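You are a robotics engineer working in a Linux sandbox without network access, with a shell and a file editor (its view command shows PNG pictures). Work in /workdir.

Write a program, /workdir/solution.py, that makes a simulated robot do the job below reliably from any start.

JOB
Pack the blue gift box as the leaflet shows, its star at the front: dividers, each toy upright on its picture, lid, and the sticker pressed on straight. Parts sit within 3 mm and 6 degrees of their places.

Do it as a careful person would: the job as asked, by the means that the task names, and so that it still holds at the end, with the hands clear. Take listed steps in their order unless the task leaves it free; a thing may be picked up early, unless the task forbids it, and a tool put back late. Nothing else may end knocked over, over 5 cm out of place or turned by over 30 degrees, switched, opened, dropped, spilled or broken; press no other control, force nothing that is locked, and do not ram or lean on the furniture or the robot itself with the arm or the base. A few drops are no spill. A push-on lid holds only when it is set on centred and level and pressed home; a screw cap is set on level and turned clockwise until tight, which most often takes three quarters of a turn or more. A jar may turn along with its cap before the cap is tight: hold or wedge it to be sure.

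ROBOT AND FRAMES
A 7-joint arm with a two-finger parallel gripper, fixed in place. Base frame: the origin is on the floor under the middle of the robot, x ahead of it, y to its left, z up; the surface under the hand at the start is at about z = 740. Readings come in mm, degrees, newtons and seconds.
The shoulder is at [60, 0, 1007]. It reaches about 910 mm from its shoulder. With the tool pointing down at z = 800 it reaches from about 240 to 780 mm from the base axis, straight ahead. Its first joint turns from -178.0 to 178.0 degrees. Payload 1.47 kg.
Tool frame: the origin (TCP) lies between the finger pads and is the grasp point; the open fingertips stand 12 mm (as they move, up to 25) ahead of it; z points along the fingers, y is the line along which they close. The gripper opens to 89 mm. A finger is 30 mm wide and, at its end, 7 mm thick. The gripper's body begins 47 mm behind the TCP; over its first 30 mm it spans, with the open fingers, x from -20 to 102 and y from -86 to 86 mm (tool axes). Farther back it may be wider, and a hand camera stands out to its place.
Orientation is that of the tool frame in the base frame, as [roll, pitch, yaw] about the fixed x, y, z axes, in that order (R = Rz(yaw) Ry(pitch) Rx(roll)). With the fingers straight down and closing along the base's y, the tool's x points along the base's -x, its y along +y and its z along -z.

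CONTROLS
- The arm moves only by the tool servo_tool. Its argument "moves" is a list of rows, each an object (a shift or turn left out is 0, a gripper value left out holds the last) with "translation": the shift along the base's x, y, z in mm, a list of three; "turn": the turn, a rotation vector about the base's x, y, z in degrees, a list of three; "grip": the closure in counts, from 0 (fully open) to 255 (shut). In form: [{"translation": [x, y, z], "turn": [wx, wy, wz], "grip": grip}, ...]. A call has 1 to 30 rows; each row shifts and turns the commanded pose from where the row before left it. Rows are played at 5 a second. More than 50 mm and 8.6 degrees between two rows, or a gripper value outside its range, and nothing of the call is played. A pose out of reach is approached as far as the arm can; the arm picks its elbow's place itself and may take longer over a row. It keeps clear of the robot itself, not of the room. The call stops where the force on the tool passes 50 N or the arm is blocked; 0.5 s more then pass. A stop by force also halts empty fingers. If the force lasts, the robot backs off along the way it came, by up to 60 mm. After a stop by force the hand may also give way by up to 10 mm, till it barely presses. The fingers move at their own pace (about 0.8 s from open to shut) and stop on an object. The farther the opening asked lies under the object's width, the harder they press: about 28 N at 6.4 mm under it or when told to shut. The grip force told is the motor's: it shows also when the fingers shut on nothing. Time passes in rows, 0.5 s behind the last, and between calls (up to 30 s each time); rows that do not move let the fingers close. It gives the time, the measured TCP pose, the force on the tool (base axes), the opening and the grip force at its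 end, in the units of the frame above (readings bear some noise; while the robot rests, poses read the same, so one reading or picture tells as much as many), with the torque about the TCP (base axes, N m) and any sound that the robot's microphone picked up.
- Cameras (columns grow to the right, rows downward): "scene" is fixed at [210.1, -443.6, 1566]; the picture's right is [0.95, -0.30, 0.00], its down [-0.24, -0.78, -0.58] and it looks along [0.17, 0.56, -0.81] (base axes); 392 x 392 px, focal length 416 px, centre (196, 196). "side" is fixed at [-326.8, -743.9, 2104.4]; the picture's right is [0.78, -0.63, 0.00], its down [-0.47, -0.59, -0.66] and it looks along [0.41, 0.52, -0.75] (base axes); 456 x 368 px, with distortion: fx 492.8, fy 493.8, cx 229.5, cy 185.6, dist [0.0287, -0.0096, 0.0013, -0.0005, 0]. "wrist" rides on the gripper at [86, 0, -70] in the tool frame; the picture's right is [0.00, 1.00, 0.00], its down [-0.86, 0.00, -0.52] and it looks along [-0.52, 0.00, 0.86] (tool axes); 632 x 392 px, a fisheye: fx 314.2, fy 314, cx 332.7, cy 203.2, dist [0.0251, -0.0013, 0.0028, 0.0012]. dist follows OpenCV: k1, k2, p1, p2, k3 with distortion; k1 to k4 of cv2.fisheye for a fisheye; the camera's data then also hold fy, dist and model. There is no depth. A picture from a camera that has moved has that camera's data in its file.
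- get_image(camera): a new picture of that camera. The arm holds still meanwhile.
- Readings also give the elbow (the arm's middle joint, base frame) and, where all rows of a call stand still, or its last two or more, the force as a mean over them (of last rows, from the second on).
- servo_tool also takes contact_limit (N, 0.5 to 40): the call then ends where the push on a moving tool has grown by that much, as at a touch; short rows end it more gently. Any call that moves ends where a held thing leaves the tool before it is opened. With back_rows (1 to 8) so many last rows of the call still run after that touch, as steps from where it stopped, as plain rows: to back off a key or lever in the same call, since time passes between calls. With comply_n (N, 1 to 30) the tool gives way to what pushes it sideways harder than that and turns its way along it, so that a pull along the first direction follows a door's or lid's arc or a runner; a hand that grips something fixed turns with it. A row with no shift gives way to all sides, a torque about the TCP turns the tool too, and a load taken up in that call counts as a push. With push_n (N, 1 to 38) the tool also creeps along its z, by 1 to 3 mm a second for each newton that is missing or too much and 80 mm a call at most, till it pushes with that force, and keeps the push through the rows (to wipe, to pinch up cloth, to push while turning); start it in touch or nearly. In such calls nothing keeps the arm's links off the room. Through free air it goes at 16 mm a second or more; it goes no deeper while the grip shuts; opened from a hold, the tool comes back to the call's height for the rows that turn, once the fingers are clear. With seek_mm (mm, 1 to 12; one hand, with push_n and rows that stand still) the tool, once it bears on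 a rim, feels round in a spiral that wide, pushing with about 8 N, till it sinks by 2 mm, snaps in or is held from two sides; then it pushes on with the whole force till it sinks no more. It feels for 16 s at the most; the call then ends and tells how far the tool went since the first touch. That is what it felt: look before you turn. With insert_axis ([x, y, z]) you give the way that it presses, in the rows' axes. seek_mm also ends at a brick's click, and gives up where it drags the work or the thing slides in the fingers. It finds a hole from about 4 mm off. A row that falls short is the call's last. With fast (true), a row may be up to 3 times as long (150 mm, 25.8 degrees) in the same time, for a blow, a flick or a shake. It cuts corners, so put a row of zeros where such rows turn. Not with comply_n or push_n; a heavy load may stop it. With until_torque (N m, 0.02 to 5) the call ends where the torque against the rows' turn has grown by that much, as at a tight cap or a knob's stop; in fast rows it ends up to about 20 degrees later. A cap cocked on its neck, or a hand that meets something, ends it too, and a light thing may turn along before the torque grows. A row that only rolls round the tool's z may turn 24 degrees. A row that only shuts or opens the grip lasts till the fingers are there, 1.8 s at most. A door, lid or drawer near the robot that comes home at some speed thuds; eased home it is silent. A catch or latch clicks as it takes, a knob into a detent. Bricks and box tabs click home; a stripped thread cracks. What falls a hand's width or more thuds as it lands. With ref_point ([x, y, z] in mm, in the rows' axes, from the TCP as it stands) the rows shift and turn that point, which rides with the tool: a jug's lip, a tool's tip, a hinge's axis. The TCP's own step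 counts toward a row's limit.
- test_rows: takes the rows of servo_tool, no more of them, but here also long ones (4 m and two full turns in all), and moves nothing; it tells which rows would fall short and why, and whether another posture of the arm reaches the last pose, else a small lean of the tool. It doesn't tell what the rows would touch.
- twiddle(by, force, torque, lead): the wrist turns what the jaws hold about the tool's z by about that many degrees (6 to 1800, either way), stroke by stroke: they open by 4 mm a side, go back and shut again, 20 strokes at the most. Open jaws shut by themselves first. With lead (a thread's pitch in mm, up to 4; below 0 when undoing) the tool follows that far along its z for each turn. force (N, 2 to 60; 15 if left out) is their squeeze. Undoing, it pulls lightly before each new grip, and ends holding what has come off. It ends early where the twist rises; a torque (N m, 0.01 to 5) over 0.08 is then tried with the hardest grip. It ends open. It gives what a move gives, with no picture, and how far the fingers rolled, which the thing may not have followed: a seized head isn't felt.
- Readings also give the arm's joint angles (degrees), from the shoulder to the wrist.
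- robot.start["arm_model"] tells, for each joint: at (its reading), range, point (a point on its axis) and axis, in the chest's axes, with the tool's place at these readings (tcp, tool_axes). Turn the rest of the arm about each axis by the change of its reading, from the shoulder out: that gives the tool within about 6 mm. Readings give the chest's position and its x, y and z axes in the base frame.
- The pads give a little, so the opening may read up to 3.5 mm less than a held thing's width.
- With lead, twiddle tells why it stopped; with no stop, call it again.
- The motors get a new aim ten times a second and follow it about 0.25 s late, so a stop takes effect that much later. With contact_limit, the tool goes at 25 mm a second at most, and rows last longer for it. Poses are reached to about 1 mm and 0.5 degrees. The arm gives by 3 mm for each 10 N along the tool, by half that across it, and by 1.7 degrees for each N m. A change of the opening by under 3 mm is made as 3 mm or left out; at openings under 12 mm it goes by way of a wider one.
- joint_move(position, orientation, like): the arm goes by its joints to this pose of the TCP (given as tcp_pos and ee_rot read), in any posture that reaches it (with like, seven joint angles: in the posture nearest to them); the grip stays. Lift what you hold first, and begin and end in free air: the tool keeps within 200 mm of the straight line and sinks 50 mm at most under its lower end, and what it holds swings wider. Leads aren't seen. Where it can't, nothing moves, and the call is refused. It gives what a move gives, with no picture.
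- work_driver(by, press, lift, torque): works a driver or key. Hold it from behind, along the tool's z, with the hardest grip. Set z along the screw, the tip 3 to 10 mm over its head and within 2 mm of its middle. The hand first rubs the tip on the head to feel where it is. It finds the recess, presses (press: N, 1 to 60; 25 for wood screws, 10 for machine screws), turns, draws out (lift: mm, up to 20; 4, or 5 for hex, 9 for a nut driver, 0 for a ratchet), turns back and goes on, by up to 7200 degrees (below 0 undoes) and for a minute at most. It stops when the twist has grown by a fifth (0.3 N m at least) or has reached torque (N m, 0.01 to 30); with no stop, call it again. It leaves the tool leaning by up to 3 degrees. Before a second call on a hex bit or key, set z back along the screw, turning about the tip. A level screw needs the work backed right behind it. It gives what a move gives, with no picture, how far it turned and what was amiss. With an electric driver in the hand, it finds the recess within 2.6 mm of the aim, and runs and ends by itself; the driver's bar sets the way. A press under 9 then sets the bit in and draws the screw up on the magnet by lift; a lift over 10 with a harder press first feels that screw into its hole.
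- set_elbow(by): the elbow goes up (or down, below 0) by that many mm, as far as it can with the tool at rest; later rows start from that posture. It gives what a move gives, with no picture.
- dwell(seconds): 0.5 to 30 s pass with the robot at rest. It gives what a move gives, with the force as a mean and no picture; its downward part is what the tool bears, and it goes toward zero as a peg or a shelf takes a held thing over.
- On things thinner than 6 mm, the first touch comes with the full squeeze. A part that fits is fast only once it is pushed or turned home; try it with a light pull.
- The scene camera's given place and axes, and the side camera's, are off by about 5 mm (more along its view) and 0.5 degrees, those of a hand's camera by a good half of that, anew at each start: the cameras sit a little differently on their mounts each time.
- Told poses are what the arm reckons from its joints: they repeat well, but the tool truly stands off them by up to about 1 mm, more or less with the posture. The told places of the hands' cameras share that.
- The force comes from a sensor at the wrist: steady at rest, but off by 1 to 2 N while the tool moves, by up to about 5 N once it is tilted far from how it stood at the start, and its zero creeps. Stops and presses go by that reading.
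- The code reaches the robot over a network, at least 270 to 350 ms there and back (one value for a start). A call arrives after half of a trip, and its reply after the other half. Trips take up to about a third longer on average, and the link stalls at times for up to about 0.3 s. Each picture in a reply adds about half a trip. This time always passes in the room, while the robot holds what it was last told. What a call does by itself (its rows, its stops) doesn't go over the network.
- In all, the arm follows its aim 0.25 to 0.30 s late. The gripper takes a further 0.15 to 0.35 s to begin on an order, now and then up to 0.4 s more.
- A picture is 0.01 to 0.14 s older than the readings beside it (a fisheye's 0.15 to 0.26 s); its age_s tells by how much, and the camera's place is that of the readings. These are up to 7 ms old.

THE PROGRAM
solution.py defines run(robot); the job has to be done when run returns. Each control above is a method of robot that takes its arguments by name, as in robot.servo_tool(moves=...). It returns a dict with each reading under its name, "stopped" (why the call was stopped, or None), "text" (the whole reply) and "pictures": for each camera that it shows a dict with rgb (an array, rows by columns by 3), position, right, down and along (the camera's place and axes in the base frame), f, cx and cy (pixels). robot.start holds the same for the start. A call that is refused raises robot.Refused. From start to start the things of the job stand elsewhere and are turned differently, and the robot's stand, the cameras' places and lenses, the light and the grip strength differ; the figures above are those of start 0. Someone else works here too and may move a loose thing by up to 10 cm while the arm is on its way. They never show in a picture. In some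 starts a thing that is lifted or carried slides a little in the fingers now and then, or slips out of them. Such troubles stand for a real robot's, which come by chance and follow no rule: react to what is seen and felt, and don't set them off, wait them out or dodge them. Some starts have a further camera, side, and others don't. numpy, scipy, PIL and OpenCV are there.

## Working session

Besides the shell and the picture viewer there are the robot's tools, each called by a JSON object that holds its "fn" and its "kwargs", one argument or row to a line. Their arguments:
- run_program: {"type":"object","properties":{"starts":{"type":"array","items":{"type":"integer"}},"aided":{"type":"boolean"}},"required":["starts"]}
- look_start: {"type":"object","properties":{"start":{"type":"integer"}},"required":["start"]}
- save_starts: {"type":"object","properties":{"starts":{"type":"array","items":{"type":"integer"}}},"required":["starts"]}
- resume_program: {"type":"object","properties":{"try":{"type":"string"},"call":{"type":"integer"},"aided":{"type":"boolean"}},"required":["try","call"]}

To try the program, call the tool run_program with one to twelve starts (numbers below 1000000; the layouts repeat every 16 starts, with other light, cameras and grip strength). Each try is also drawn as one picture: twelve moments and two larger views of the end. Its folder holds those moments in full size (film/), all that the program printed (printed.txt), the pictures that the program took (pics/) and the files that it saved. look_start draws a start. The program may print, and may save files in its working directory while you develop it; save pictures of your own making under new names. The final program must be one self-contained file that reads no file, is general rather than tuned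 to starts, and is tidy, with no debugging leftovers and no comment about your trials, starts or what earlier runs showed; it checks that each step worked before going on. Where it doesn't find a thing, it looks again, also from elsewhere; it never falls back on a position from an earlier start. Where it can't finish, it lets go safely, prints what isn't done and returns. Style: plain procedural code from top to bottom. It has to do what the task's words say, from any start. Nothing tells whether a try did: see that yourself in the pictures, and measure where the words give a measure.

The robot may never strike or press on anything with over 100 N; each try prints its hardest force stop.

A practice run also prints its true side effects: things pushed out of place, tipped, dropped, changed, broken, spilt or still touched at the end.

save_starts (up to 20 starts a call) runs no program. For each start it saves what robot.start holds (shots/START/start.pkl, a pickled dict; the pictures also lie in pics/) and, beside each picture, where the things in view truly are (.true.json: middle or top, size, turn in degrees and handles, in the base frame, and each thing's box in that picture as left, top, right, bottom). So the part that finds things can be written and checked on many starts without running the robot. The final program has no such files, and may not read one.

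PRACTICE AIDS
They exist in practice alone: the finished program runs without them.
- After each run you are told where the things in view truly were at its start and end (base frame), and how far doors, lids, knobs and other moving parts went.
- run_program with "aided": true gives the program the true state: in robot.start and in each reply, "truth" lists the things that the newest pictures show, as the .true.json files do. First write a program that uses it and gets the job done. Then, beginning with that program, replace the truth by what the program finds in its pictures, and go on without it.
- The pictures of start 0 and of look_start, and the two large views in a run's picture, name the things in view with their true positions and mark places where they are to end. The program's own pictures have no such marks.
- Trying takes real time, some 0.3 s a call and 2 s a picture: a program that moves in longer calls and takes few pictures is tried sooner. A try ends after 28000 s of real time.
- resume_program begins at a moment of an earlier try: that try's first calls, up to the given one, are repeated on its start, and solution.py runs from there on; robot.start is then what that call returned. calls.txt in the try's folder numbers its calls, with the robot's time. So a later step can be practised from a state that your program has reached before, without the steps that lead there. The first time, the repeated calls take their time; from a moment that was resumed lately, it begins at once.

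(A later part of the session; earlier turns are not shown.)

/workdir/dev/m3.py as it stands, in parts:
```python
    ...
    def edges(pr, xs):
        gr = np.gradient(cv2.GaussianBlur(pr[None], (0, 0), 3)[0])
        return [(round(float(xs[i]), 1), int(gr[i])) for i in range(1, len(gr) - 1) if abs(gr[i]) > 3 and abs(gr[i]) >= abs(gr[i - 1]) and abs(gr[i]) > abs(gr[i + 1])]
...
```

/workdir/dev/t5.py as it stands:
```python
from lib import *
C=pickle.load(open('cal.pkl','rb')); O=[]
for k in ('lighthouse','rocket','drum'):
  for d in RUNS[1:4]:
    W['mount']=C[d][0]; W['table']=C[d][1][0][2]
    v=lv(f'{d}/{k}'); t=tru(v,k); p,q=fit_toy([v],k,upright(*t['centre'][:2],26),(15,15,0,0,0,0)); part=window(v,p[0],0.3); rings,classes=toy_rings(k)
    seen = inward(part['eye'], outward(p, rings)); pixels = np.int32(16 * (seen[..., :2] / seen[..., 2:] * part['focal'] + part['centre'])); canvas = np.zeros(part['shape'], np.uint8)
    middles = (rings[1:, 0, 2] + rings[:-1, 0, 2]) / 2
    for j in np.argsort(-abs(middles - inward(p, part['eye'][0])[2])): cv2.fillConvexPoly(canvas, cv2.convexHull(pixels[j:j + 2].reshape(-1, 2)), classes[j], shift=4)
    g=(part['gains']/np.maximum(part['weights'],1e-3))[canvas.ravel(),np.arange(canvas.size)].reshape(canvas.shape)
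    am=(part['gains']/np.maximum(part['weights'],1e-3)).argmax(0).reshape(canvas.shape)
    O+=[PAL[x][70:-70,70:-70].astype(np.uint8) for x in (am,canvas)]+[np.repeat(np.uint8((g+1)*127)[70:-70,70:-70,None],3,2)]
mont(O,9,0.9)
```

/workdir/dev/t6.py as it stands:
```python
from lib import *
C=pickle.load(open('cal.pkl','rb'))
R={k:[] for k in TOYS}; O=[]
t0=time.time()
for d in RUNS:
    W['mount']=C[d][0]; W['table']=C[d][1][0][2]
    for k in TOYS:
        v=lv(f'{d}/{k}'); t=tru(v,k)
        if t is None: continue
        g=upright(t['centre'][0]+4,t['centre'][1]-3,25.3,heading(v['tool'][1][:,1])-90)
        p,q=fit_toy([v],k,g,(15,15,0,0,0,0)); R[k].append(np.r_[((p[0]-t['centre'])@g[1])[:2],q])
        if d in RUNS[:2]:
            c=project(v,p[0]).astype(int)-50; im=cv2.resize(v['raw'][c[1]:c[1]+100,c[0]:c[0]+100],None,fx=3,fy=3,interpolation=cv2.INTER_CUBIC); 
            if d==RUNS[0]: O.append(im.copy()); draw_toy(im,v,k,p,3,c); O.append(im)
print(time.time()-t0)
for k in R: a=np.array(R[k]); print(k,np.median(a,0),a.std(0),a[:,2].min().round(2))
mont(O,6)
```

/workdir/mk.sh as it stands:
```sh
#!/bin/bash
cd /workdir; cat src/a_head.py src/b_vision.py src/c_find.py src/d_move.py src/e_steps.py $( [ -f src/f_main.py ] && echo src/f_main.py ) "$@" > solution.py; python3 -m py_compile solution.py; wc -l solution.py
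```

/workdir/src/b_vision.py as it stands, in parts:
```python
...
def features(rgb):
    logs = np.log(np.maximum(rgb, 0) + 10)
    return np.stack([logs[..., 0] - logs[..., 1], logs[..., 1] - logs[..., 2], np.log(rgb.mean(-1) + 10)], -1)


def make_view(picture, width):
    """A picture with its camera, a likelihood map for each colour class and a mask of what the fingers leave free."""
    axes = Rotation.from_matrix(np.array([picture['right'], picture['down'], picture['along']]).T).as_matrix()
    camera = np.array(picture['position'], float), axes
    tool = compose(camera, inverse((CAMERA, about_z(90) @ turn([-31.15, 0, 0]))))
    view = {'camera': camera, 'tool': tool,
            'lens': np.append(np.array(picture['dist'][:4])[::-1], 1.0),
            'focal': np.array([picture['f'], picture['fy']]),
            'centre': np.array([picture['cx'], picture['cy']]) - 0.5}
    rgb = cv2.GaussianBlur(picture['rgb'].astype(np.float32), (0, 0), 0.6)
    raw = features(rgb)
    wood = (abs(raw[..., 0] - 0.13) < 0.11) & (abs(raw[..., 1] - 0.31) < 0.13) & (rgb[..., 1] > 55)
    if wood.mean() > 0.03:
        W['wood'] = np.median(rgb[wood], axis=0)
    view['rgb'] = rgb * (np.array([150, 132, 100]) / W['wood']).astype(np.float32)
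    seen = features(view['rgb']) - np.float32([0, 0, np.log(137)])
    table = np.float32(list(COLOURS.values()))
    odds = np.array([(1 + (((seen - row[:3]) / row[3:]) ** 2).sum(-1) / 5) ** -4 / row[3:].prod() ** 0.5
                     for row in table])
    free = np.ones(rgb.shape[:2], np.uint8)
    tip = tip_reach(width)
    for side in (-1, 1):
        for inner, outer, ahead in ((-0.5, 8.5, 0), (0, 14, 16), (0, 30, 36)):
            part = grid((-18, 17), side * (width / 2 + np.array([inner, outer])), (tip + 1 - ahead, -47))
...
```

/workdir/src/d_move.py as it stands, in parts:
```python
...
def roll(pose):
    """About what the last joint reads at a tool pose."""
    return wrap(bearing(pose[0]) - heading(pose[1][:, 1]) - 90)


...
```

View /workdir/v/t.png

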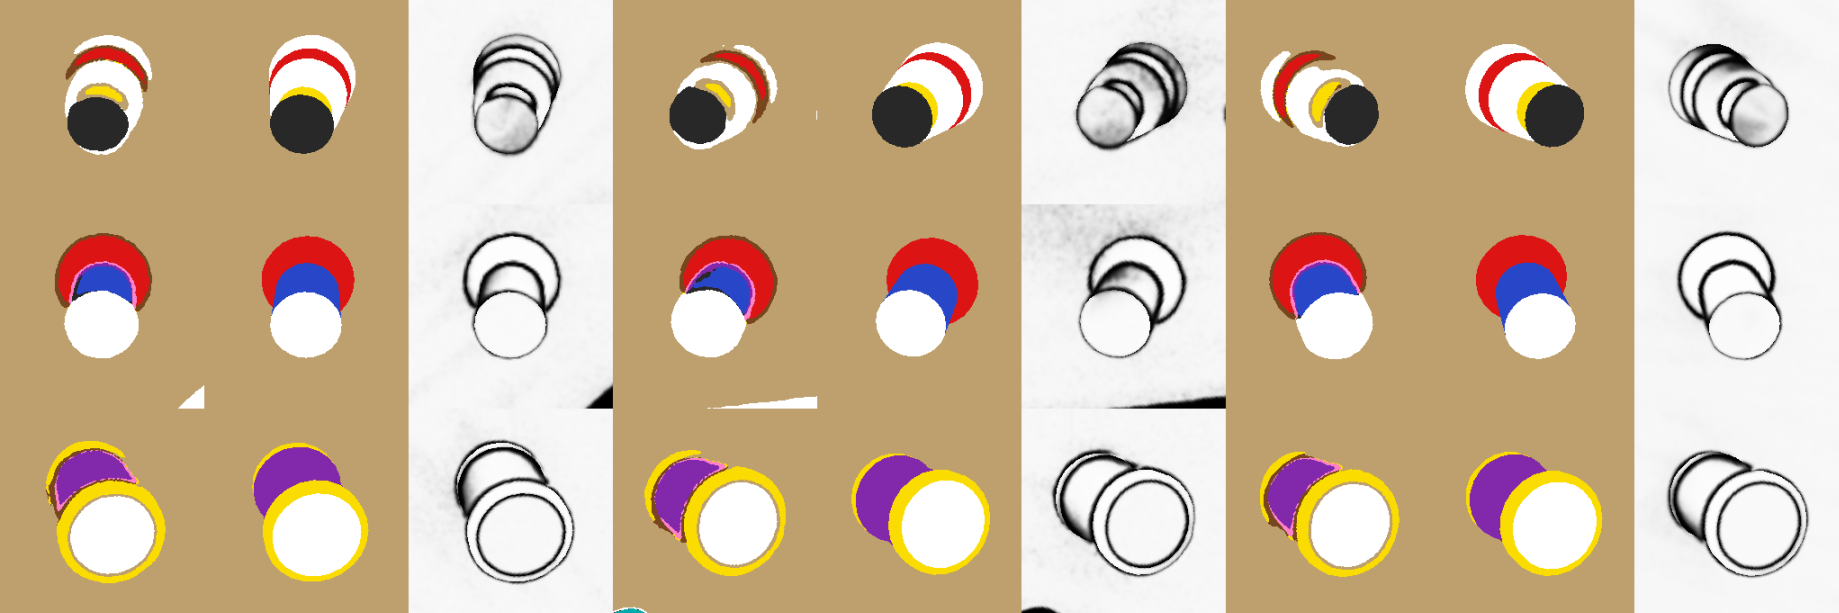

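```bash
cd /workdir; python3 - <<'E'
s=open('src/b_vision.py').read()
s=s.replace('''def make_view(''','''def sharpened(rgb):
    """Gives each pixel the colour of its calmest neighbour, so that few mixed colours stay along the edges."""
    unrest = sum(cv2.Sobel(rgb, -1, k, 1 - k) ** 2 for k in (0, 1)).sum(-1)
    shifts = [(i, j) for i in (0, -1, 1) for j in (0, -1, 1)]
    calmest = np.argmin([np.roll(unrest, shift, (0, 1)) for shift in shifts], axis=0)
    return np.choose(calmest[..., None], [np.roll(rgb, shift, (0, 1)) for shift in shifts])


def make_view(''').replace("seen = features(view['rgb'])","seen = features(sharpened(view['rgb']))")
open('src/b_vision.py','w').write(s)
E
cd dev; sed -i 's/25\.3/26/' t6.py; python3 t6.py; python3 t5.py
```

```text
14.006554365158081
skittle [ 0.31 -0.06  0.88] [0.64 0.8  0.01] 0.85
tree [ 0.38 -0.05  0.94] [0.55 0.48 0.01] 0.92
rocket [0.09 0.11 0.85] [0.64 0.58 0.05] 0.7
bell [ 0.5  -0.04  0.88] [0.65 0.58 0.01] 0.86
lighthouse [0.47 0.12 0.65] [0.58 0.54 0.08] 0.46
toadstool [0.83 0.16 0.92] [0.72 0.55 0.01] 0.89
drum [ 0.88 -0.2   0.67] [0.77 0.63 0.03] 0.62
cupcake [0.3  0.11 0.85] [0.6  0.61 0.01] 0.83
tower [ 0.26 -0.09  0.84] [0.95 0.35 0.02] 0.82
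```

View /workdir/v/t.png

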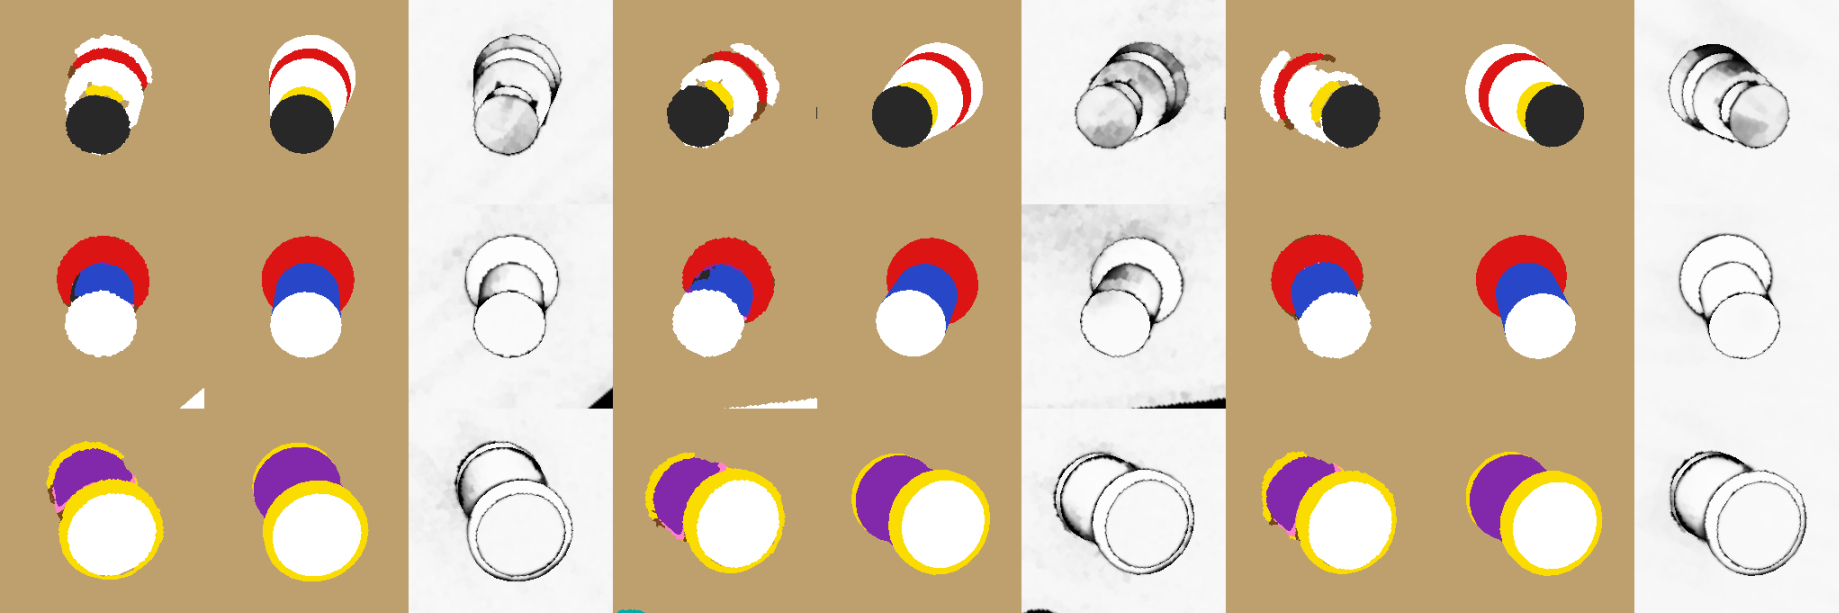

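```bash
cd /workdir; ls; ls src dev runs | head -100; wc -l src/*.py; cat mk.sh
```

```text
__pycache__
common_x.py
dev
ex1.py
ex2.py
ex3.py
ex4.py
ex5.py
ex6.py
ex7.py
mk.sh
mont.py
pics
runs
shots
solution.py
src
start0
truth_tab.py
v
dev:
c1.py
c2.py
c3.py
cal.pkl
cal0.npy
cal0.py
dbg.py
judge.py
k1.py
k2.py
k3.py
lg.sh
lib.py
m1.py
m2.py
m3.py
mo.py
pv.py
t1.py
t2.py
t3.py
t4.py
t5.py
t6.py
t7.py
tr.py
vis.py

runs:
002_start5
003_start0
004_start0
005_start0
006_start0
007_start0
008_start0
009_start0
010_start0
011_start17
011_start19
011_start22
012_start21
012_start23
012_start24
012_start25
012_start31
012_start33
013_start0
014_start0
015_start0
016_start0
017_start1
017_start2
017_start3
017_start4
018_start0

src:
a_head.py
b_vision.py
c_find.py
d_move.py
e_steps.py
   69 src/a_head.py
  296 src/b_vision.py
  167 src/c_find.py
  113 src/d_move.py
  312 src/e_steps.py
  957 total
#!/bin/bash
cd /workdir; cat src/a_head.py src/b_vision.py src/c_find.py src/d_move.py src/e_steps.py $( [ -f src/f_main.py ] && echo src/f_main.py ) "$@" > solution.py; python3 -m py_compile solution.py; wc -l solution.py
```

```bash
cd /workdir; cat src/a_head.py src/b_vision.py
```

```text
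"""Packs the blue gift box: dividers, nine toys, lid and sticker.

Everything is found with the wrist camera. Lengths are in mm and angles in degrees.
A pose is a pair (place, axes) in the base frame.
"""
from functools import partial

import cv2
import numpy as np
from scipy.optimize import linear_sum_assignment
from scipy.spatial.transform import Rotation

UP = np.array([0.0, 0.0, 1.0])
SHOULDER = np.array([60.0, 0.0, 1007.0])
CAMERA = np.array([86.3, -0.2, -70.2])

# Colour classes: log(R/G), log(G/B) and log brightness against the table, then their spreads.
COLOURS = {
    'wood': (0.12, 0.27, 0.0, 0.04, 0.06, 0.35),
    'white': (0.0, 0.07, 0.25, 0.04, 0.07, 0.4),
    'dark': (-0.05, -0.05, -1.05, 0.07, 0.09, 0.35),
    'blue': (-0.26, -0.5, -0.45, 0.13, 0.15, 0.5),
    'yellow': (0.19, 1.0, 0.0, 0.06, 0.35, 0.45),
    'red': (0.98, 0.12, -0.5, 0.25, 0.12, 0.5),
    'green': (-0.65, 0.5, -0.5, 0.2, 0.12, 0.5),
    'teal': (-0.7, 0.02, -0.3, 0.25, 0.09, 0.5),
    'purple': (0.32, -0.44, -0.45, 0.09, 0.14, 0.4),
    'pink': (0.46, -0.2, 0.05, 0.12, 0.08, 0.4),
    'orange': (0.58, 0.72, -0.1, 0.1, 0.18, 0.4),
    'brown': (0.31, 0.35, -0.55, 0.06, 0.12, 0.35),
}
CLASS = {name: k for k, name in enumerate(COLOURS)}

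# Toys are turned shapes: (height, radius) along the outline and (upper height, colour) of the bands.
TOYS = {
    'skittle': ([(0, 11.8), (11, 15), (30.5, 7.5), (38, 7), (40, 8.2), (44, 8.7), (47.5, 7.8), (50, 5.4), (53, 1)],
                [(35, 'red'), (38.5, 'white'), (54, 'red')]),
    'tree': ([(0, 13.6), (6, 13.6), (6.1, 18), (20, 10.5), (21.5, 14.5), (34, 8.3), (36, 9), (45, 9), (53, 0.5)],
             [(6, 'brown'), (54, 'green')]),
    'rocket': ([(0, 17), (13, 11), (42, 11), (48, 7), (53, 1)],
               [(13, 'red'), (42, 'blue'), (54, 'white')]),
    'bell': ([(0, 18.5), (8, 13.5), (22, 11.5), (27, 6), (29, 5), (37, 6.3), (47, 6.3), (51, 3)],
             [(29, 'yellow'), (54, 'brown')]),
    'lighthouse': ([(0, 16), (35, 11), (35.1, 8.7), (45, 8.7), (45.1, 9.7), (52.5, 0.5)],
                   [(11.5, 'white'), (19.5, 'red'), (35.1, 'white'), (45, 'yellow'), (54, 'dark')]),
    'toadstool': ([(0, 12.5), (33, 8), (33.1, 16), (40, 16), (48.5, 8), (52, 1)],
                  [(33, 'white'), (54, 'orange')]),
    'drum': ([(0, 16), (5.5, 16), (5.6, 14.3), (40.5, 14.3), (40.6, 16), (45.3, 16), (45.4, 13.5), (46.3, 13.5)],
             [(5.5, 'yellow'), (40.5, 'purple'), (45.4, 'yellow'), (54, 'white')]),
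    'cupcake': ([(0, 12), (19.5, 16.5), (19.6, 17.3), (29.5, 16.7), (31, 12), (41, 10.5), (43.5, 4), (47, 4.8), (52.5, 1)],
                [(19.5, 'white'), (44, 'pink'), (54, 'red')]),
    'tower': ([(0, 15.3), (6, 15.3), (8, 11.5), (36, 11.5), (36.1, 14), (45, 14), (45.1, 11), (53, 0.5)],
              [(36, 'teal'), (45.1, 'white'), (54, 'teal')]),
}
DIVIDERS = {'long divider': (169, 'white'), 'short divider': (151, 'yellow')}
CELLS = [(x, y) for y in (49.5, 0, -49.5) for x in (55.5, 0, -55.5)]
# How far above a toy's foot the fingertips take it.
GRIP_HEIGHT = {'drum': 41.0, 'tower': 40.0, 'toadstool': 38.0}
STICKER_HEIGHT = 75.5

# Spreads of a fit (shift and turn in the thing's own axes) for a thing that stands on something level.
STANDING = (15, 15, 0, 0, 0, 8)

W = {'table': 740.0, 'mount': np.zeros(6), 'wood': np.array([150.0, 132.0, 100.0]), 'seen': {}}
ARM = {}


class Trouble(Exception):
    """A step did not work out."""


# ---------------------------------------------------------------- geometry

def turn(vector):
    return Rotation.from_rotvec(vector, degrees=True).as_matrix()


def about_z(angle):
    return turn(angle * UP)


def unit(v):
    return v / np.linalg.norm(v, axis=-1, keepdims=True)


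def wrap(angle):
    return (angle + 180) % 360 - 180


def heading(v):
    return np.degrees(np.arctan2(v[1], v[0]))


def tilt(pose):
    return np.degrees(np.arccos(np.clip(pose[1][2, 2], -1, 1)))


def upright(x, y, height, yaw=0.0):
    return np.array([x, y, W['table'] + height]), about_z(yaw)


def outward(pose, points):
    """Points of a pose's own frame, in the base frame."""
    return np.asarray(points, float) @ pose[1].T + pose[0]


def inward(pose, points):
    return (np.asarray(points, float) - pose[0]) @ pose[1]


def compose(pose, local):
    return outward(pose, local[0]), pose[1] @ local[1]


def inverse(pose):
    return -pose[0] @ pose[1], pose[1].T


def raised(pose, height):
    return pose[0] + height * UP, pose[1]


def apart(a, b):
    """The distance and the angle between two poses."""
    return np.linalg.norm(a[0] - b[0]), np.degrees(Rotation.from_matrix(a[1] @ b[1].T).magnitude())


def nudged(pose, change):
    """The pose after a shift and a turn in its own axes."""
    return outward(pose, change[:3]), pose[1] @ turn(change[3:6])


def grid(xs, ys, zs=(0,)):
    return np.stack(np.meshgrid(xs, ys, zs, indexing='ij'), -1).reshape(-1, 3).astype(float)


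def tip_reach(width):
    """How far the fingertips stand ahead of the TCP."""
    return np.interp(width, [0, 6, 11, 22, 33, 44, 67, 89], [24.4, 25.1, 25.4, 25.4, 24.9, 23.7, 19.6, 12.2])


# ---------------------------------------------------------------- pictures

def eye(view):
    return nudged(view['camera'], W['mount'])


def project(view, points):
    q = inward(eye(view), points)
    off = np.hypot(q[..., 0], q[..., 1]) + 1e-9
    angle = np.minimum(np.arctan2(off, q[..., 2]), 1.4)
    bent = angle * np.polyval(view['lens'], angle * angle)
    return q[..., :2] * (bent / off)[..., None] * view['focal'] + view['centre']


def sample(image, pixels):
    flat = pixels.reshape(-1, 2)
    padded = np.resize(flat, (len(flat) // 1024 + 1, 1024, 2)).astype(np.float32)
    values = cv2.remap(image, padded, None, cv2.INTER_LINEAR)
    return values.reshape((-1,) + image.shape[2:])[:len(flat)].reshape(pixels.shape[:-1] + image.shape[2:])


def features(rgb):
    logs = np.log(np.maximum(rgb, 0) + 10)
    return np.stack([logs[..., 0] - logs[..., 1], logs[..., 1] - logs[..., 2], np.log(rgb.mean(-1) + 10)], -1)


def sharpened(rgb):
    """Gives each pixel the colour of its calmest neighbour, so that few mixed colours stay along the edges."""
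    unrest = sum(cv2.Sobel(rgb, -1, k, 1 - k) ** 2 for k in (0, 1)).sum(-1)
    shifts = [(i, j) for i in (0, -1, 1) for j in (0, -1, 1)]
    calmest = np.argmin([np.roll(unrest, shift, (0, 1)) for shift in shifts], axis=0)
    return np.choose(calmest[..., None], [np.roll(rgb, shift, (0, 1)) for shift in shifts])


def make_view(picture, width):
    """A picture with its camera, a likelihood map for each colour class and a mask of what the fingers leave free."""
    axes = Rotation.from_matrix(np.array([picture['right'], picture['down'], picture['along']]).T).as_matrix()
    camera = np.array(picture['position'], float), axes
    tool = compose(camera, inverse((CAMERA, about_z(90) @ turn([-31.15, 0, 0]))))
    view = {'camera': camera, 'tool': tool,
            'lens': np.append(np.array(picture['dist'][:4])[::-1], 1.0),
            'focal': np.array([picture['f'], picture['fy']]),
            'centre': np.array([picture['cx'], picture['cy']]) - 0.5}
    rgb = cv2.GaussianBlur(picture['rgb'].astype(np.float32), (0, 0), 0.6)
    raw = features(rgb)
    wood = (abs(raw[..., 0] - 0.13) < 0.11) & (abs(raw[..., 1] - 0.31) < 0.13) & (rgb[..., 1] > 55)
    if wood.mean() > 0.03:
        W['wood'] = np.median(rgb[wood], axis=0)
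    view['rgb'] = rgb * (np.array([150, 132, 100]) / W['wood']).astype(np.float32)
    seen = features(sharpened(view['rgb'])) - np.float32([0, 0, np.log(137)])
    table = np.float32(list(COLOURS.values()))
    odds = np.array([(1 + (((seen - row[:3]) / row[3:]) ** 2).sum(-1) / 5) ** -4 / row[3:].prod() ** 0.5
                     for row in table])
    free = np.ones(rgb.shape[:2], np.uint8)
    tip = tip_reach(width)
    for side in (-1, 1):
        for inner, outer, ahead in ((-0.5, 8.5, 0), (0, 14, 16), (0, 30, 36)):
            part = grid((-18, 17), side * (width / 2 + np.array([inner, outer])), (tip + 1 - ahead, -47))
            hull = cv2.convexHull(np.round(project(view, outward(tool, part))).astype(np.int32))
            cv2.fillConvexPoly(free, hull, 0)
    view['free'] = (free * (rgb.max(-1) > 4)).astype(np.float32)
    view['class'] = (odds / odds.sum(0) * view['free']).astype(np.float32)
    return view


# ---------------------------------------------------------------- fitting edges

def edge(start, end, out, colour, step=4.0):
    """Rows (point, tangent, outward direction, class) along a straight edge that has the colour inside."""
    start, end = np.array(start, float), np.array(end, float)
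    count = max(3, int(np.linalg.norm(end - start) / step))
    points = start + (np.arange(count)[:, None] + 0.5) / count * (end - start)
    return np.hstack([points, np.tile([*unit(end - start), *out, CLASS[colour]], (count, 1))])


def block_outline(low, high, colour, camera, step=4.0):
    """The outline of a block as it is seen from a camera place given in the block's frame."""
    ends, rows = np.array([low, high], float), []
    for along in range(3):
        a, b = (along + 1) % 3, (along + 2) % 3
        for i, j in ((0, 0), (0, 1), (1, 0), (1, 1)):
            corners = ends.copy()
            corners[:, a], corners[:, b] = ends[i, a], ends[j, b]
            out = np.zeros(3)
            out[a], out[b] = 2 * i - 1, 2 * j - 1
            facing = (camera - corners[0]) * out > 0
            if facing[a] != facing[b]:
                rows.append(edge(corners[0], corners[1], out, colour, step))
    return np.vstack(rows)


def find_edges(view, pose, rows, reach):
    """Seeks each edge point up to reach pixels across its edge. Gives those found and how many are in sight."""
    points = outward(pose, rows[:, :3])
    pixels = project(view, points)
    tangent = unit(project(view, points + 0.2 * rows[:, 3:6] @ pose[1].T) - pixels)
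    normal = tangent[:, ::-1] * [1, -1]
    normal *= np.sign(((project(view, points + 0.2 * rows[:, 6:9] @ pose[1].T) - pixels) * normal).sum(1))[:, None]
    steps = np.arange(-reach - 2, reach + 2.1, 0.5)
    line = pixels[:, None] + steps[:, None] * normal[:, None]
    inside = np.zeros(line.shape[:2])
    for k in np.unique(rows[:, 9]).astype(int):
        inside[rows[:, 9] == k] = sample(view['class'][k], line[rows[:, 9] == k])
    free = sample(view['free'], line) > 0.99
    drop = (inside[:, :-8] + inside[:, 1:-7] - inside[:, 7:-1] - inside[:, 8:]) / 2 * free[:, :-8] * free[:, 8:]
    best = (drop * (1 - 0.3 * (steps[4:-4] / reach) ** 2)).argmax(1)
    found = drop[np.arange(len(rows)), best] > 0.4
    offset = steps[4:-4][best]
    near = np.arange(-2.5, 2.6, 0.5)
    for _ in range(2):
        colours = sample(view['rgb'], pixels[:, None] + (offset[:, None] + near)[..., None] * normal[:, None])
        contrast = colours[:, :2].mean(1) - colours[:, -2:].mean(1)
        slope = np.maximum((-np.diff(colours, axis=1) * contrast[:, None]).sum(2), 0) ** 2 + 1e-9
        offset = offset + slope @ (near[1:] - 0.25) / slope.sum(1)
    in_sight = free[:, len(steps) // 2].sum()
    return rows[found, :3], (pixels + offset[:, None] * normal)[found], normal[found], in_sight


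def robust_solve(residuals, x, spread, scale):
    """Gauss-Newton on pixel residuals that leaves outliers aside. spread is the prior; 0 fixes a value."""
    free = np.flatnonzero(spread)
    x = x.copy()
    for _ in range(4):
        r = residuals(x)
        slope = np.array([(residuals(x + 0.05 * np.eye(len(x))[k]) - r) / 0.05 for k in free]).T
        weight = 1 / (1 + (r / scale) ** 2) ** 2
        normal = slope.T @ (slope * weight[:, None]) + np.diag(1 / spread[free] ** 2)
        x[free] -= np.linalg.solve(normal, slope.T @ (weight * r) + x[free] / spread[free] ** 2)
    return x, residuals(x), np.sqrt(np.diag(np.linalg.inv(normal)))


def fit_edges(views, model, pose, spread, reach=12):
    """Fits a pose to edges. model(camera place) gives them; spread has six more values to fit the camera's mount.

    Gives the pose, the share of the edges in sight that agree with it and how uncertain its fitted values are.
    """
    spread = np.array(spread, float)
    mount = W['mount'].copy()
    x = np.zeros(len(spread))

    def placed(values):
        if len(values) > 6:
            W['mount'] = mount + values[6:]
        return nudged(pose, values)

    def residuals(values):
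        now = placed(values)
        return np.concatenate([((project(view, outward(now, points)) - pixels) * normals).sum(1)
                               for view, (points, pixels, normals, _) in zip(views, hits)])

    for limit in (reach, reach, reach / 2, 3, 2):
        now = placed(x)
        hits = [find_edges(view, now, model(inward(now, eye(view)[0])), round(limit)) for view in views]
        x, errors, doubt = robust_solve(residuals, x, spread, limit / 2)
    return placed(x), (abs(errors) < 1.2).sum() / max(sum(hit[3] for hit in hits), 10), doubt


def box_edges(camera):
    return block_outline((-88, -79, 0), (88, 79, 62), 'blue', camera)


# ---------------------------------------------------------------- matching colours

def toy_rings(kind):
    """Rings along a toy's outline, about its middle, and the class of each band between two of them."""
    outline, bands = np.array(TOYS[kind][0]), TOYS[kind][1]
    tops = np.array([top for top, _ in bands])
    heights = np.union1d(outline[:, 0], tops[:-1])
    circle = np.array([about_z(angle)[:, 0] for angle in range(0, 360, 15)])
    rings = np.interp(heights, *outline.T)[:, None, None] * circle + (heights - 26)[:, None, None] * UP
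    return rings, [CLASS[bands[k][1]] for k in np.searchsorted(tops, heights[1:] - 0.01)]


def window(view, place, size):
    """The part of a view about a place, at size mm to a pixel: what each class gains and weighs at each pixel."""
    camera = eye(view)[0]
    axes = np.linalg.svd((place - camera)[None])[2][[1, 2]]
    axes = np.vstack([axes, unit(place - camera)]).T
    span = np.arange(-55, 55, size)
    pixels = project(view, place + grid(span, span)[:, [1, 0]] @ axes[:, :2].T)
    weights = sample(view['free'], pixels) * np.where(np.arange(len(CLASS)) == CLASS['white'], 0.4, 1.0)[:, None]
    gains = (2 * np.array([sample(layer, pixels) for layer in view['class']]) - 1) * weights
    return {'eye': (camera, axes), 'focal': np.linalg.norm(place - camera) / size, 'centre': 55 / size,
            'shape': (len(span), len(span)), 'gains': gains, 'weights': weights}


def cover(rings, classes, pose, part):
    """Paints a toy into a window. Gives what its colours gain there and the weight of the pixels that it covers."""
    seen = inward(part['eye'], outward(pose, rings))
    pixels = np.int32(16 * (seen[..., :2] / seen[..., 2:] * part['focal'] + part['centre']))
    canvas = np.zeros(part['shape'], np.uint8)
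    middles = (rings[1:, 0, 2] + rings[:-1, 0, 2]) / 2
    for k in np.argsort(-abs(middles - inward(pose, part['eye'][0])[2])):
        cv2.fillConvexPoly(canvas, cv2.convexHull(pixels[k:k + 2].reshape(-1, 2)), classes[k], shift=4)
    painted = np.flatnonzero(canvas)
    where = canvas.ravel()[painted], painted
    return part['gains'][where].sum(), part['weights'][where].sum()


def fit_toy(views, kind, pose, spread, size=0.5):
    """Moves a toy, within the spread in its own axes, until it covers its colours. Gives the pose and the agreement."""
    spread = np.array(spread, float)
    rings, classes = toy_rings(kind)
    parts = [window(view, pose[0], size) for view in views]
    moves = np.diag([1, 1, 1, 2.5, 2.5, 2.5])[spread > 0]
    pairs = [a + sign * b for k, a in enumerate(moves) for b in moves[:k] for sign in (-1, 1)]
    moves = np.vstack([moves] + pairs)

    def worth(change):
        gain, weight = np.sum([cover(rings, classes, nudged(pose, change), part) for part in parts], axis=0) * size ** 2
        return gain - 5 * ((change / np.maximum(spread, 1e-6)) ** 2).sum(), gain / max(weight, 300 * len(views))

    x = np.zeros(6)
    best = worth(x)
    for step in size * np.array([8, 4, 2, 1, 0.5]):
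        for _ in range(10):
            before = best
            for change in np.vstack([moves, -moves]):
                tried = worth(x + step * change)
                if tried[0] > best[0]:
                    x, best = x + step * change, tried
            if best is before:
                break
    return nudged(pose, x), best[1]
```

```bash
cd /workdir; cat src/c_find.py src/d_move.py
```

```text
# ---------------------------------------------------------------- models

def lid_edges(camera):
    rows = [block_outline((-92, -83, 0), (92, 83, 22), 'blue', camera)]
    for a in (-1, 1):
        for b in (-1, 1):
            rows.append(edge((a * 8.25, b * 25, 22), (a * 8.25, b * 80, 22), (-a, 0, 0), 'blue'))
            rows.append(edge((a * 58, b * 8.25, 22), (a * 89, b * 8.25, 22), (0, -b, 0), 'blue'))
    rows = np.vstack(rows)
    return rows[(abs(rows[:, 0]) > 8) & (abs(rows[:, 1]) > 8)]


def divider_edges(kind, camera):
    """The rim of a divider's top edge, about the middle of that edge. From close by, only the camera's end of it."""
    length, colour = DIVIDERS[kind]
    end = length / 2
    rows = [edge((1 - end, 1.5 * side, 0), (end - 1, 1.5 * side, 0), (0, side, 0), colour, 2) for side in (-1, 1)]
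    rows += [edge((side * end, -0.8, 0), (side * end, 0.8, 0), (side, 0, 0), colour, 0.16) for side in (-1, 1)]
    rows = np.vstack(rows)
    return rows if camera[2] > 130 else rows[rows[:, 0] * np.sign(camera[0]) > end - 10]


def sticker_edges(camera):
    rows = [edge((22 * a, low, 0), (22 * a, high, 0), (a, 0, 0), 'white', 2) for a in (-1, 1)
            for low, high in ((-27, -6), (7, 27))]
    return np.vstack(rows + [edge((-21, 28 * b, 0), (21, 28 * b, 0), (0, b, 0), 'white', 2) for b in (-1, 1)])


def frame_marks(x, y):
    return np.vstack([grid(np.arange(-x, x, 3), (-y, y)), grid((-x, x), np.arange(-y, y, 3))])


def pattern(kind):
    """How a thing looks from above: a height, the span of yaws, and (marks, classes, weight) terms."""
    if kind == 'box':
        return 55, 180, [(frame_marks(86, 77), ['blue'], 0.6),
                         (grid(range(-60, 61, 6), range(-54, 55, 6)), ['white'], 0.5)]
    if kind == 'lid':
        cross = np.vstack([grid(range(-84, 85, 3), (-3, 3)), grid((-3, 3), range(-75, 76, 3))])
        quarters = grid(np.r_[-84:-17:6, 18:85:6], np.r_[-78:-17:6, 18:79:6])
        return 22, 180, [(quarters, ['blue'], 0.6), (cross, ['yellow'], 0.4), (frame_marks(102, 93), ['blue'], -0.4)]
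    if kind == 'sticker':
        feeder = np.vstack([grid(range(-39, 40, 6), range(36, 80, 6)), grid((-39, -30, 30, 39), range(12, 36, 6))])
        return STICKER_HEIGHT, 360, [(frame_marks(18, 24), ['white', 'pink'], 0.4), (feeder, ['dark'], 0.4),
                                     (grid(range(-12, 13, 3), range(-21, -2, 3)), ['pink'], 0.6),
                                     (grid((-33, 33), range(-27, -8, 3)), ['white'], -0.3)]
    if kind in DIVIDERS:
        length, colour = DIVIDERS[kind]
        xs = np.arange(6 - length / 2, length / 2 - 5, 3)
        return 41, 180, [(grid(xs, (0,)), [colour], 1.0), (grid(xs, (-12, 12)), ['white', 'blue', 'dark'], -1.0),
                         (grid(xs, (-6, 6)), [colour], -0.4),
                         (grid((-length / 2 - 8, length / 2 + 8), (0,)), [colour], -0.2)]
    colours = sorted({colour for _, colour in TOYS[kind][1]})
    disc, ring = grid(range(-15, 16, 3), range(-15, 16, 3)), frame_marks(33, 33)
    terms = [(disc, [colour], 8.0) for colour in colours if colour not in ('white', 'brown')]
    return 26, 1, terms + [(disc, colours, 0.6), (ring, colours, -0.6), (ring, ['wood'], 0.6)]


# ---------------------------------------------------------------- searching

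def clearness(view, points):
    """How well a view shows these points: near, steep and free of the fingers."""
    way = eye(view)[0] - points
    distance = np.linalg.norm(way, axis=-1)
    return sample(view['free'], project(view, points)) * (way[..., 2] / distance) ** 2 * (300 / distance) ** 2


def best_views(views, point, count):
    spots = point + grid((-25, 0, 25), (-25, 0, 25))
    return sorted(views, key=lambda view: -clearness(view, spots).min())[:count]


def scan(views, kind, count, taken=()):
    """The likeliest places of a thing on a plan of the table that is made from the views."""
    height, span, terms = pattern(kind)
    xs = np.arange(-840, 840, 3.0)
    plan = grid(xs + 60, xs, (W['table'] + height,)).reshape(len(xs), len(xs), 3)
    weights = [clearness(view, plan) ** 3 for view in views]
    pixels = [project(view, plan) for view in views]
    layers = [sum(w * sample(sum(view['class'][CLASS[name]] for name in names), at)
                  for view, w, at in zip(views, weights, pixels)) / (sum(weights) + 1e-4) for _, names, _ in terms]
    layers = [cv2.GaussianBlur(layer.astype(np.float32), (0, 0), 0.5) for layer in layers]
    best, yaws = np.full(plan.shape[:2], -1.0), np.zeros(plan.shape[:2])
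    for yaw in np.arange(0, span, 2.5 if kind in DIVIDERS else 6):
        score = 0
        for (marks, _, weight), layer in zip(terms, layers):
            cells = np.round(marks @ about_z(yaw).T / 3).astype(int)[:, :2]
            half = abs(cells).max()
            kernel = np.zeros((2 * half + 1,) * 2, np.float32)
            np.add.at(kernel, tuple((cells + half).T), weight / len(marks))
            score = score + np.minimum(cv2.filter2D(layer, -1, kernel), 1 if weight <= 1 else 0.6 / (len(terms) - 3))
        yaws[score > best] = yaw
        best = np.maximum(best, score)
    best[np.hypot(xs[:, None], xs) > 840] = -1
    for pose, half in taken:
        best[(abs(inward(pose, plan)[..., :2]) < half).all(-1)] = -1
    found = []
    for _ in range(count):
        i, j = np.unravel_index(best.argmax(), best.shape)
        found.append(((plan[i, j].copy(), about_z(yaws[i, j])), best[i, j]))
        near = abs(inward(found[-1][0], plan))
        best[(near[..., 0] < (120 if kind in DIVIDERS else 27)) & (near[..., 1] < 27)] = -1
    return found


def refit(views, kind, pose, spread, reach=12):
    """The pose of a thing after fitting it to the views, or None where they don't show it there."""
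    if kind in TOYS:
        pose, agreement = fit_toy(views, kind, pose, (*spread[:5], 0))
        return pose if agreement > 0.15 else None
    model = {'box': box_edges, 'lid': lid_edges, 'sticker': sticker_edges}.get(kind, partial(divider_edges, kind))
    pose, agreement, doubt = fit_edges(views, model, pose, spread, reach)
    return pose if agreement > 0.5 else None


def seek(views, kind, taken=()):
    """Where the views show a thing on the table, the likeliest place first."""
    found = []
    for pose, score in scan(views, kind, 6 if kind in TOYS else 3, taken):
        near = best_views(views, pose[0], 2)
        if kind in TOYS:
            fits = [fit_toy([view], kind, pose, (15, 15, 0, 0, 0, 0), 1.0) for view in near]
            pose, agreement = max(fits, key=lambda fit: fit[1])
            score = (score + agreement) / 2 - 0.13
        elif kind in ('box', 'lid') and score > 0.45:
            base = outward(pose, (0, 0, W['table'] - pose[0][2]))
            fits = [fit_edges(near, box_edges if kind == 'box' else lid_edges, (base, pose[1] @ about_z(yaw)),
                              (15, 15, 2, 0, 0, 8), 14) for yaw in (0, 90)]
            pose, score, _ = max(fits, key=lambda fit: fit[1])
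        if score > 0.3:
            found.append((pose, score))
    return sorted(found, key=lambda one: -one[1])


def match(view, points, classes):
    """For each set of points, how well their colours agree with the view, from -1 to 1."""
    pixels = project(view, points)
    gain = -sample(view['free'], pixels)
    for k in np.unique(classes):
        gain[..., classes == k] += 2 * sample(view['class'][k], pixels[..., classes == k, :])
    weight = np.where(classes == CLASS['white'], 0.4, 1.0)
    return gain @ weight / weight.sum()


def read_floor(views, box):
    """The box's pose with its star at the front, and the cell whose picture shows each toy."""
    floor_view = best_views(views, box[0], 1)[0]
    readings = []
    for yaw in (0, 180):
        pose = box[0], box[1] @ about_z(yaw)
        scores = []
        for outline, bands in TOYS.values():
            spots = grid(range(-18, 19), range(1, 53))
            spots = spots[abs(spots[:, 0]) < np.interp(spots[:, 1], *np.array(outline).T, right=0)]
            band = np.searchsorted([top for top, _ in bands], spots[:, 1])
            marks = np.array([(spots - [0, 26.5, 0]) * 0.735 + [x, y, 4] for x, y in CELLS])
            classes = np.array([CLASS[colour] for _, colour in bands])[band]
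            scores.append(match(floor_view, outward(pose, marks), classes))
        _, cells = linear_sum_assignment(scores, maximize=True)
        star = outward(pose, grid(range(-4, 5, 2), (-79,), range(24, 43, 2)))
        shown = [sample(view['class'][CLASS['yellow']], project(view, star)).mean()
                 for view in views if inward(pose, eye(view)[0])[1] < -160]
        readings.append((np.array(scores)[range(9), cells].mean() + max(shown, default=0), pose, cells))
    _, pose, cells = max(readings, key=lambda reading: reading[0])
    return pose, {kind: CELLS[cell] for cell, kind in sorted(zip(cells, TOYS))}


# ---------------------------------------------------------------- moving

def pointing(yaw, pitch=0.0):
    """Tool axes with the fingers down and the camera looking toward yaw; pitch raises its gaze."""
    return about_z(yaw) @ turn([0, -pitch, 0]) @ np.diag([-1.0, 1.0, -1.0])


def bearing(place):
    return heading(place - SHOULDER)


def polar(angle, radius, height):
    return np.append(SHOULDER[:2], W['table'] + height) + about_z(angle)[:, 0] * radius


def roll(pose):
    """About what the last joint reads at a tool pose."""
    return wrap(bearing(pose[0]) - heading(pose[1][:, 1]) - 90)


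def easy_yaw(place, yaw):
    """Of yaw and its opposite, the one that keeps the last joint nearer its middle."""
    return yaw + 180 * (abs(roll((place, pointing(yaw)))) > 90)


def stretch(pose):
    """How far the wrist is from the shoulder at a tool pose."""
    along = pose[1][:, 2]
    flange = pose[0] - 247 * along - SHOULDER
    return np.linalg.norm(flange - 76 * unit(flange - along * (flange @ along)))


def reachable(pose):
    """The pose, drawn in toward the robot as far as the arm needs."""
    while stretch(pose) > 638:
        pose = pose[0] - 3 * about_z(bearing(pose[0]))[:, 0], pose[1]
    return pose


def note(reply, asked=None):
    """Keeps the readings, and with them an estimate of the pose that the arm is commanded to."""
    pose = np.array(reply['tcp_pos'], float), Rotation.from_euler('xyz', reply['ee_rot'], True).as_matrix()
    ARM.update(pose=pose, aim=pose, width=reply['width'], force=np.array(reply['contact_force']))
    if asked and not reply['stopped'] and np.less(apart(pose, asked), (2.5, 1.5)).all():
        shift, spin = compose(inverse(asked), pose)
        ARM['aim'] = nudged(asked, 0.3 * np.append(shift, Rotation.from_matrix(spin).as_rotvec(degrees=True)))
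    return reply


def move(robot, pose, step=45.0, **limits):
    """Goes straight to a pose. True where nothing stopped the tool."""
    shift = pose[0] - ARM['aim'][0]
    spin = Rotation.from_matrix(pose[1] @ ARM['aim'][1].T).as_rotvec(degrees=True)
    count = int(max(np.linalg.norm(shift) / step, np.linalg.norm(spin) / 8)) + 1
    row = {'translation': (shift / count).tolist(), 'turn': (spin / count).tolist()}
    for left in range(count, 0, -30):
        if note(robot.servo_tool(moves=[row] * min(left, 30), **limits), pose)['stopped']:
            return False
    return True


def lift(robot, height, step=45.0, **limits):
    return move(robot, reachable(raised(ARM['aim'], height)), step, **limits)


def grip(robot, opening):
    counts = np.interp(opening, [0, 6.1, 10.7, 22.1, 32.8, 44.1, 66.8, 88.8], [255, 240, 224, 192, 160, 128, 64, 0])
    note(robot.servo_tool(moves=[{'grip': round(float(counts))}]), ARM['aim'])


def swing(robot, pose):
    """Goes by the joints, on an arc about the robot, and ends with the elbow up."""
    start = ARM['pose']
    sweep = bearing(pose[0]) - bearing(start[0])
    legs = int(abs(sweep) / 75) + 1
    for leg in range(1, legs + 1):
        back = sweep * (leg / legs - 1)
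        radius = np.hypot(*(pose[0] - SHOULDER)[:2]) if leg == legs else 430
        stop = polar(bearing(pose[0]) + back, radius, pose[0][2] - W['table']), about_z(back) @ pose[1]
        like = [bearing(stop[0]), 10, 0, 115, 0, 60, roll(stop)]
        angles = Rotation.from_matrix(stop[1]).as_euler('xyz', degrees=True)
        try:
            reply = note(robot.joint_move(position=stop[0].tolist(), orientation=angles.tolist(),
                                          like=[float(angle) for angle in like]))
            if reply['stopped']:
                return False
        except robot.Refused:
            if not move(robot, stop):
                return False
    return True


def travel(robot, pose):
    """Goes to a pose above the things on the table. True where it got there."""
    distance, angle = apart(ARM['pose'], pose)
    if distance > 90 or angle > 30:
        level = W['table'] + 190
        if ARM['pose'][0][2] < level - 15 and not lift(robot, level - ARM['pose'][0][2]):
            return False
        if not swing(robot, reachable(raised(pose, max(level - pose[0][2], 0)))):
            return False
    return apart(ARM['pose'], pose)[0] < 3 and angle > 30 or move(robot, reachable(pose))


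def look(robot):
    return make_view(robot.get_image(camera='wrist')['pictures']['wrist'], ARM['pose'], ARM['width'])


def look_from(robot, pose):
    travel(robot, pose)
    return look(robot)
```

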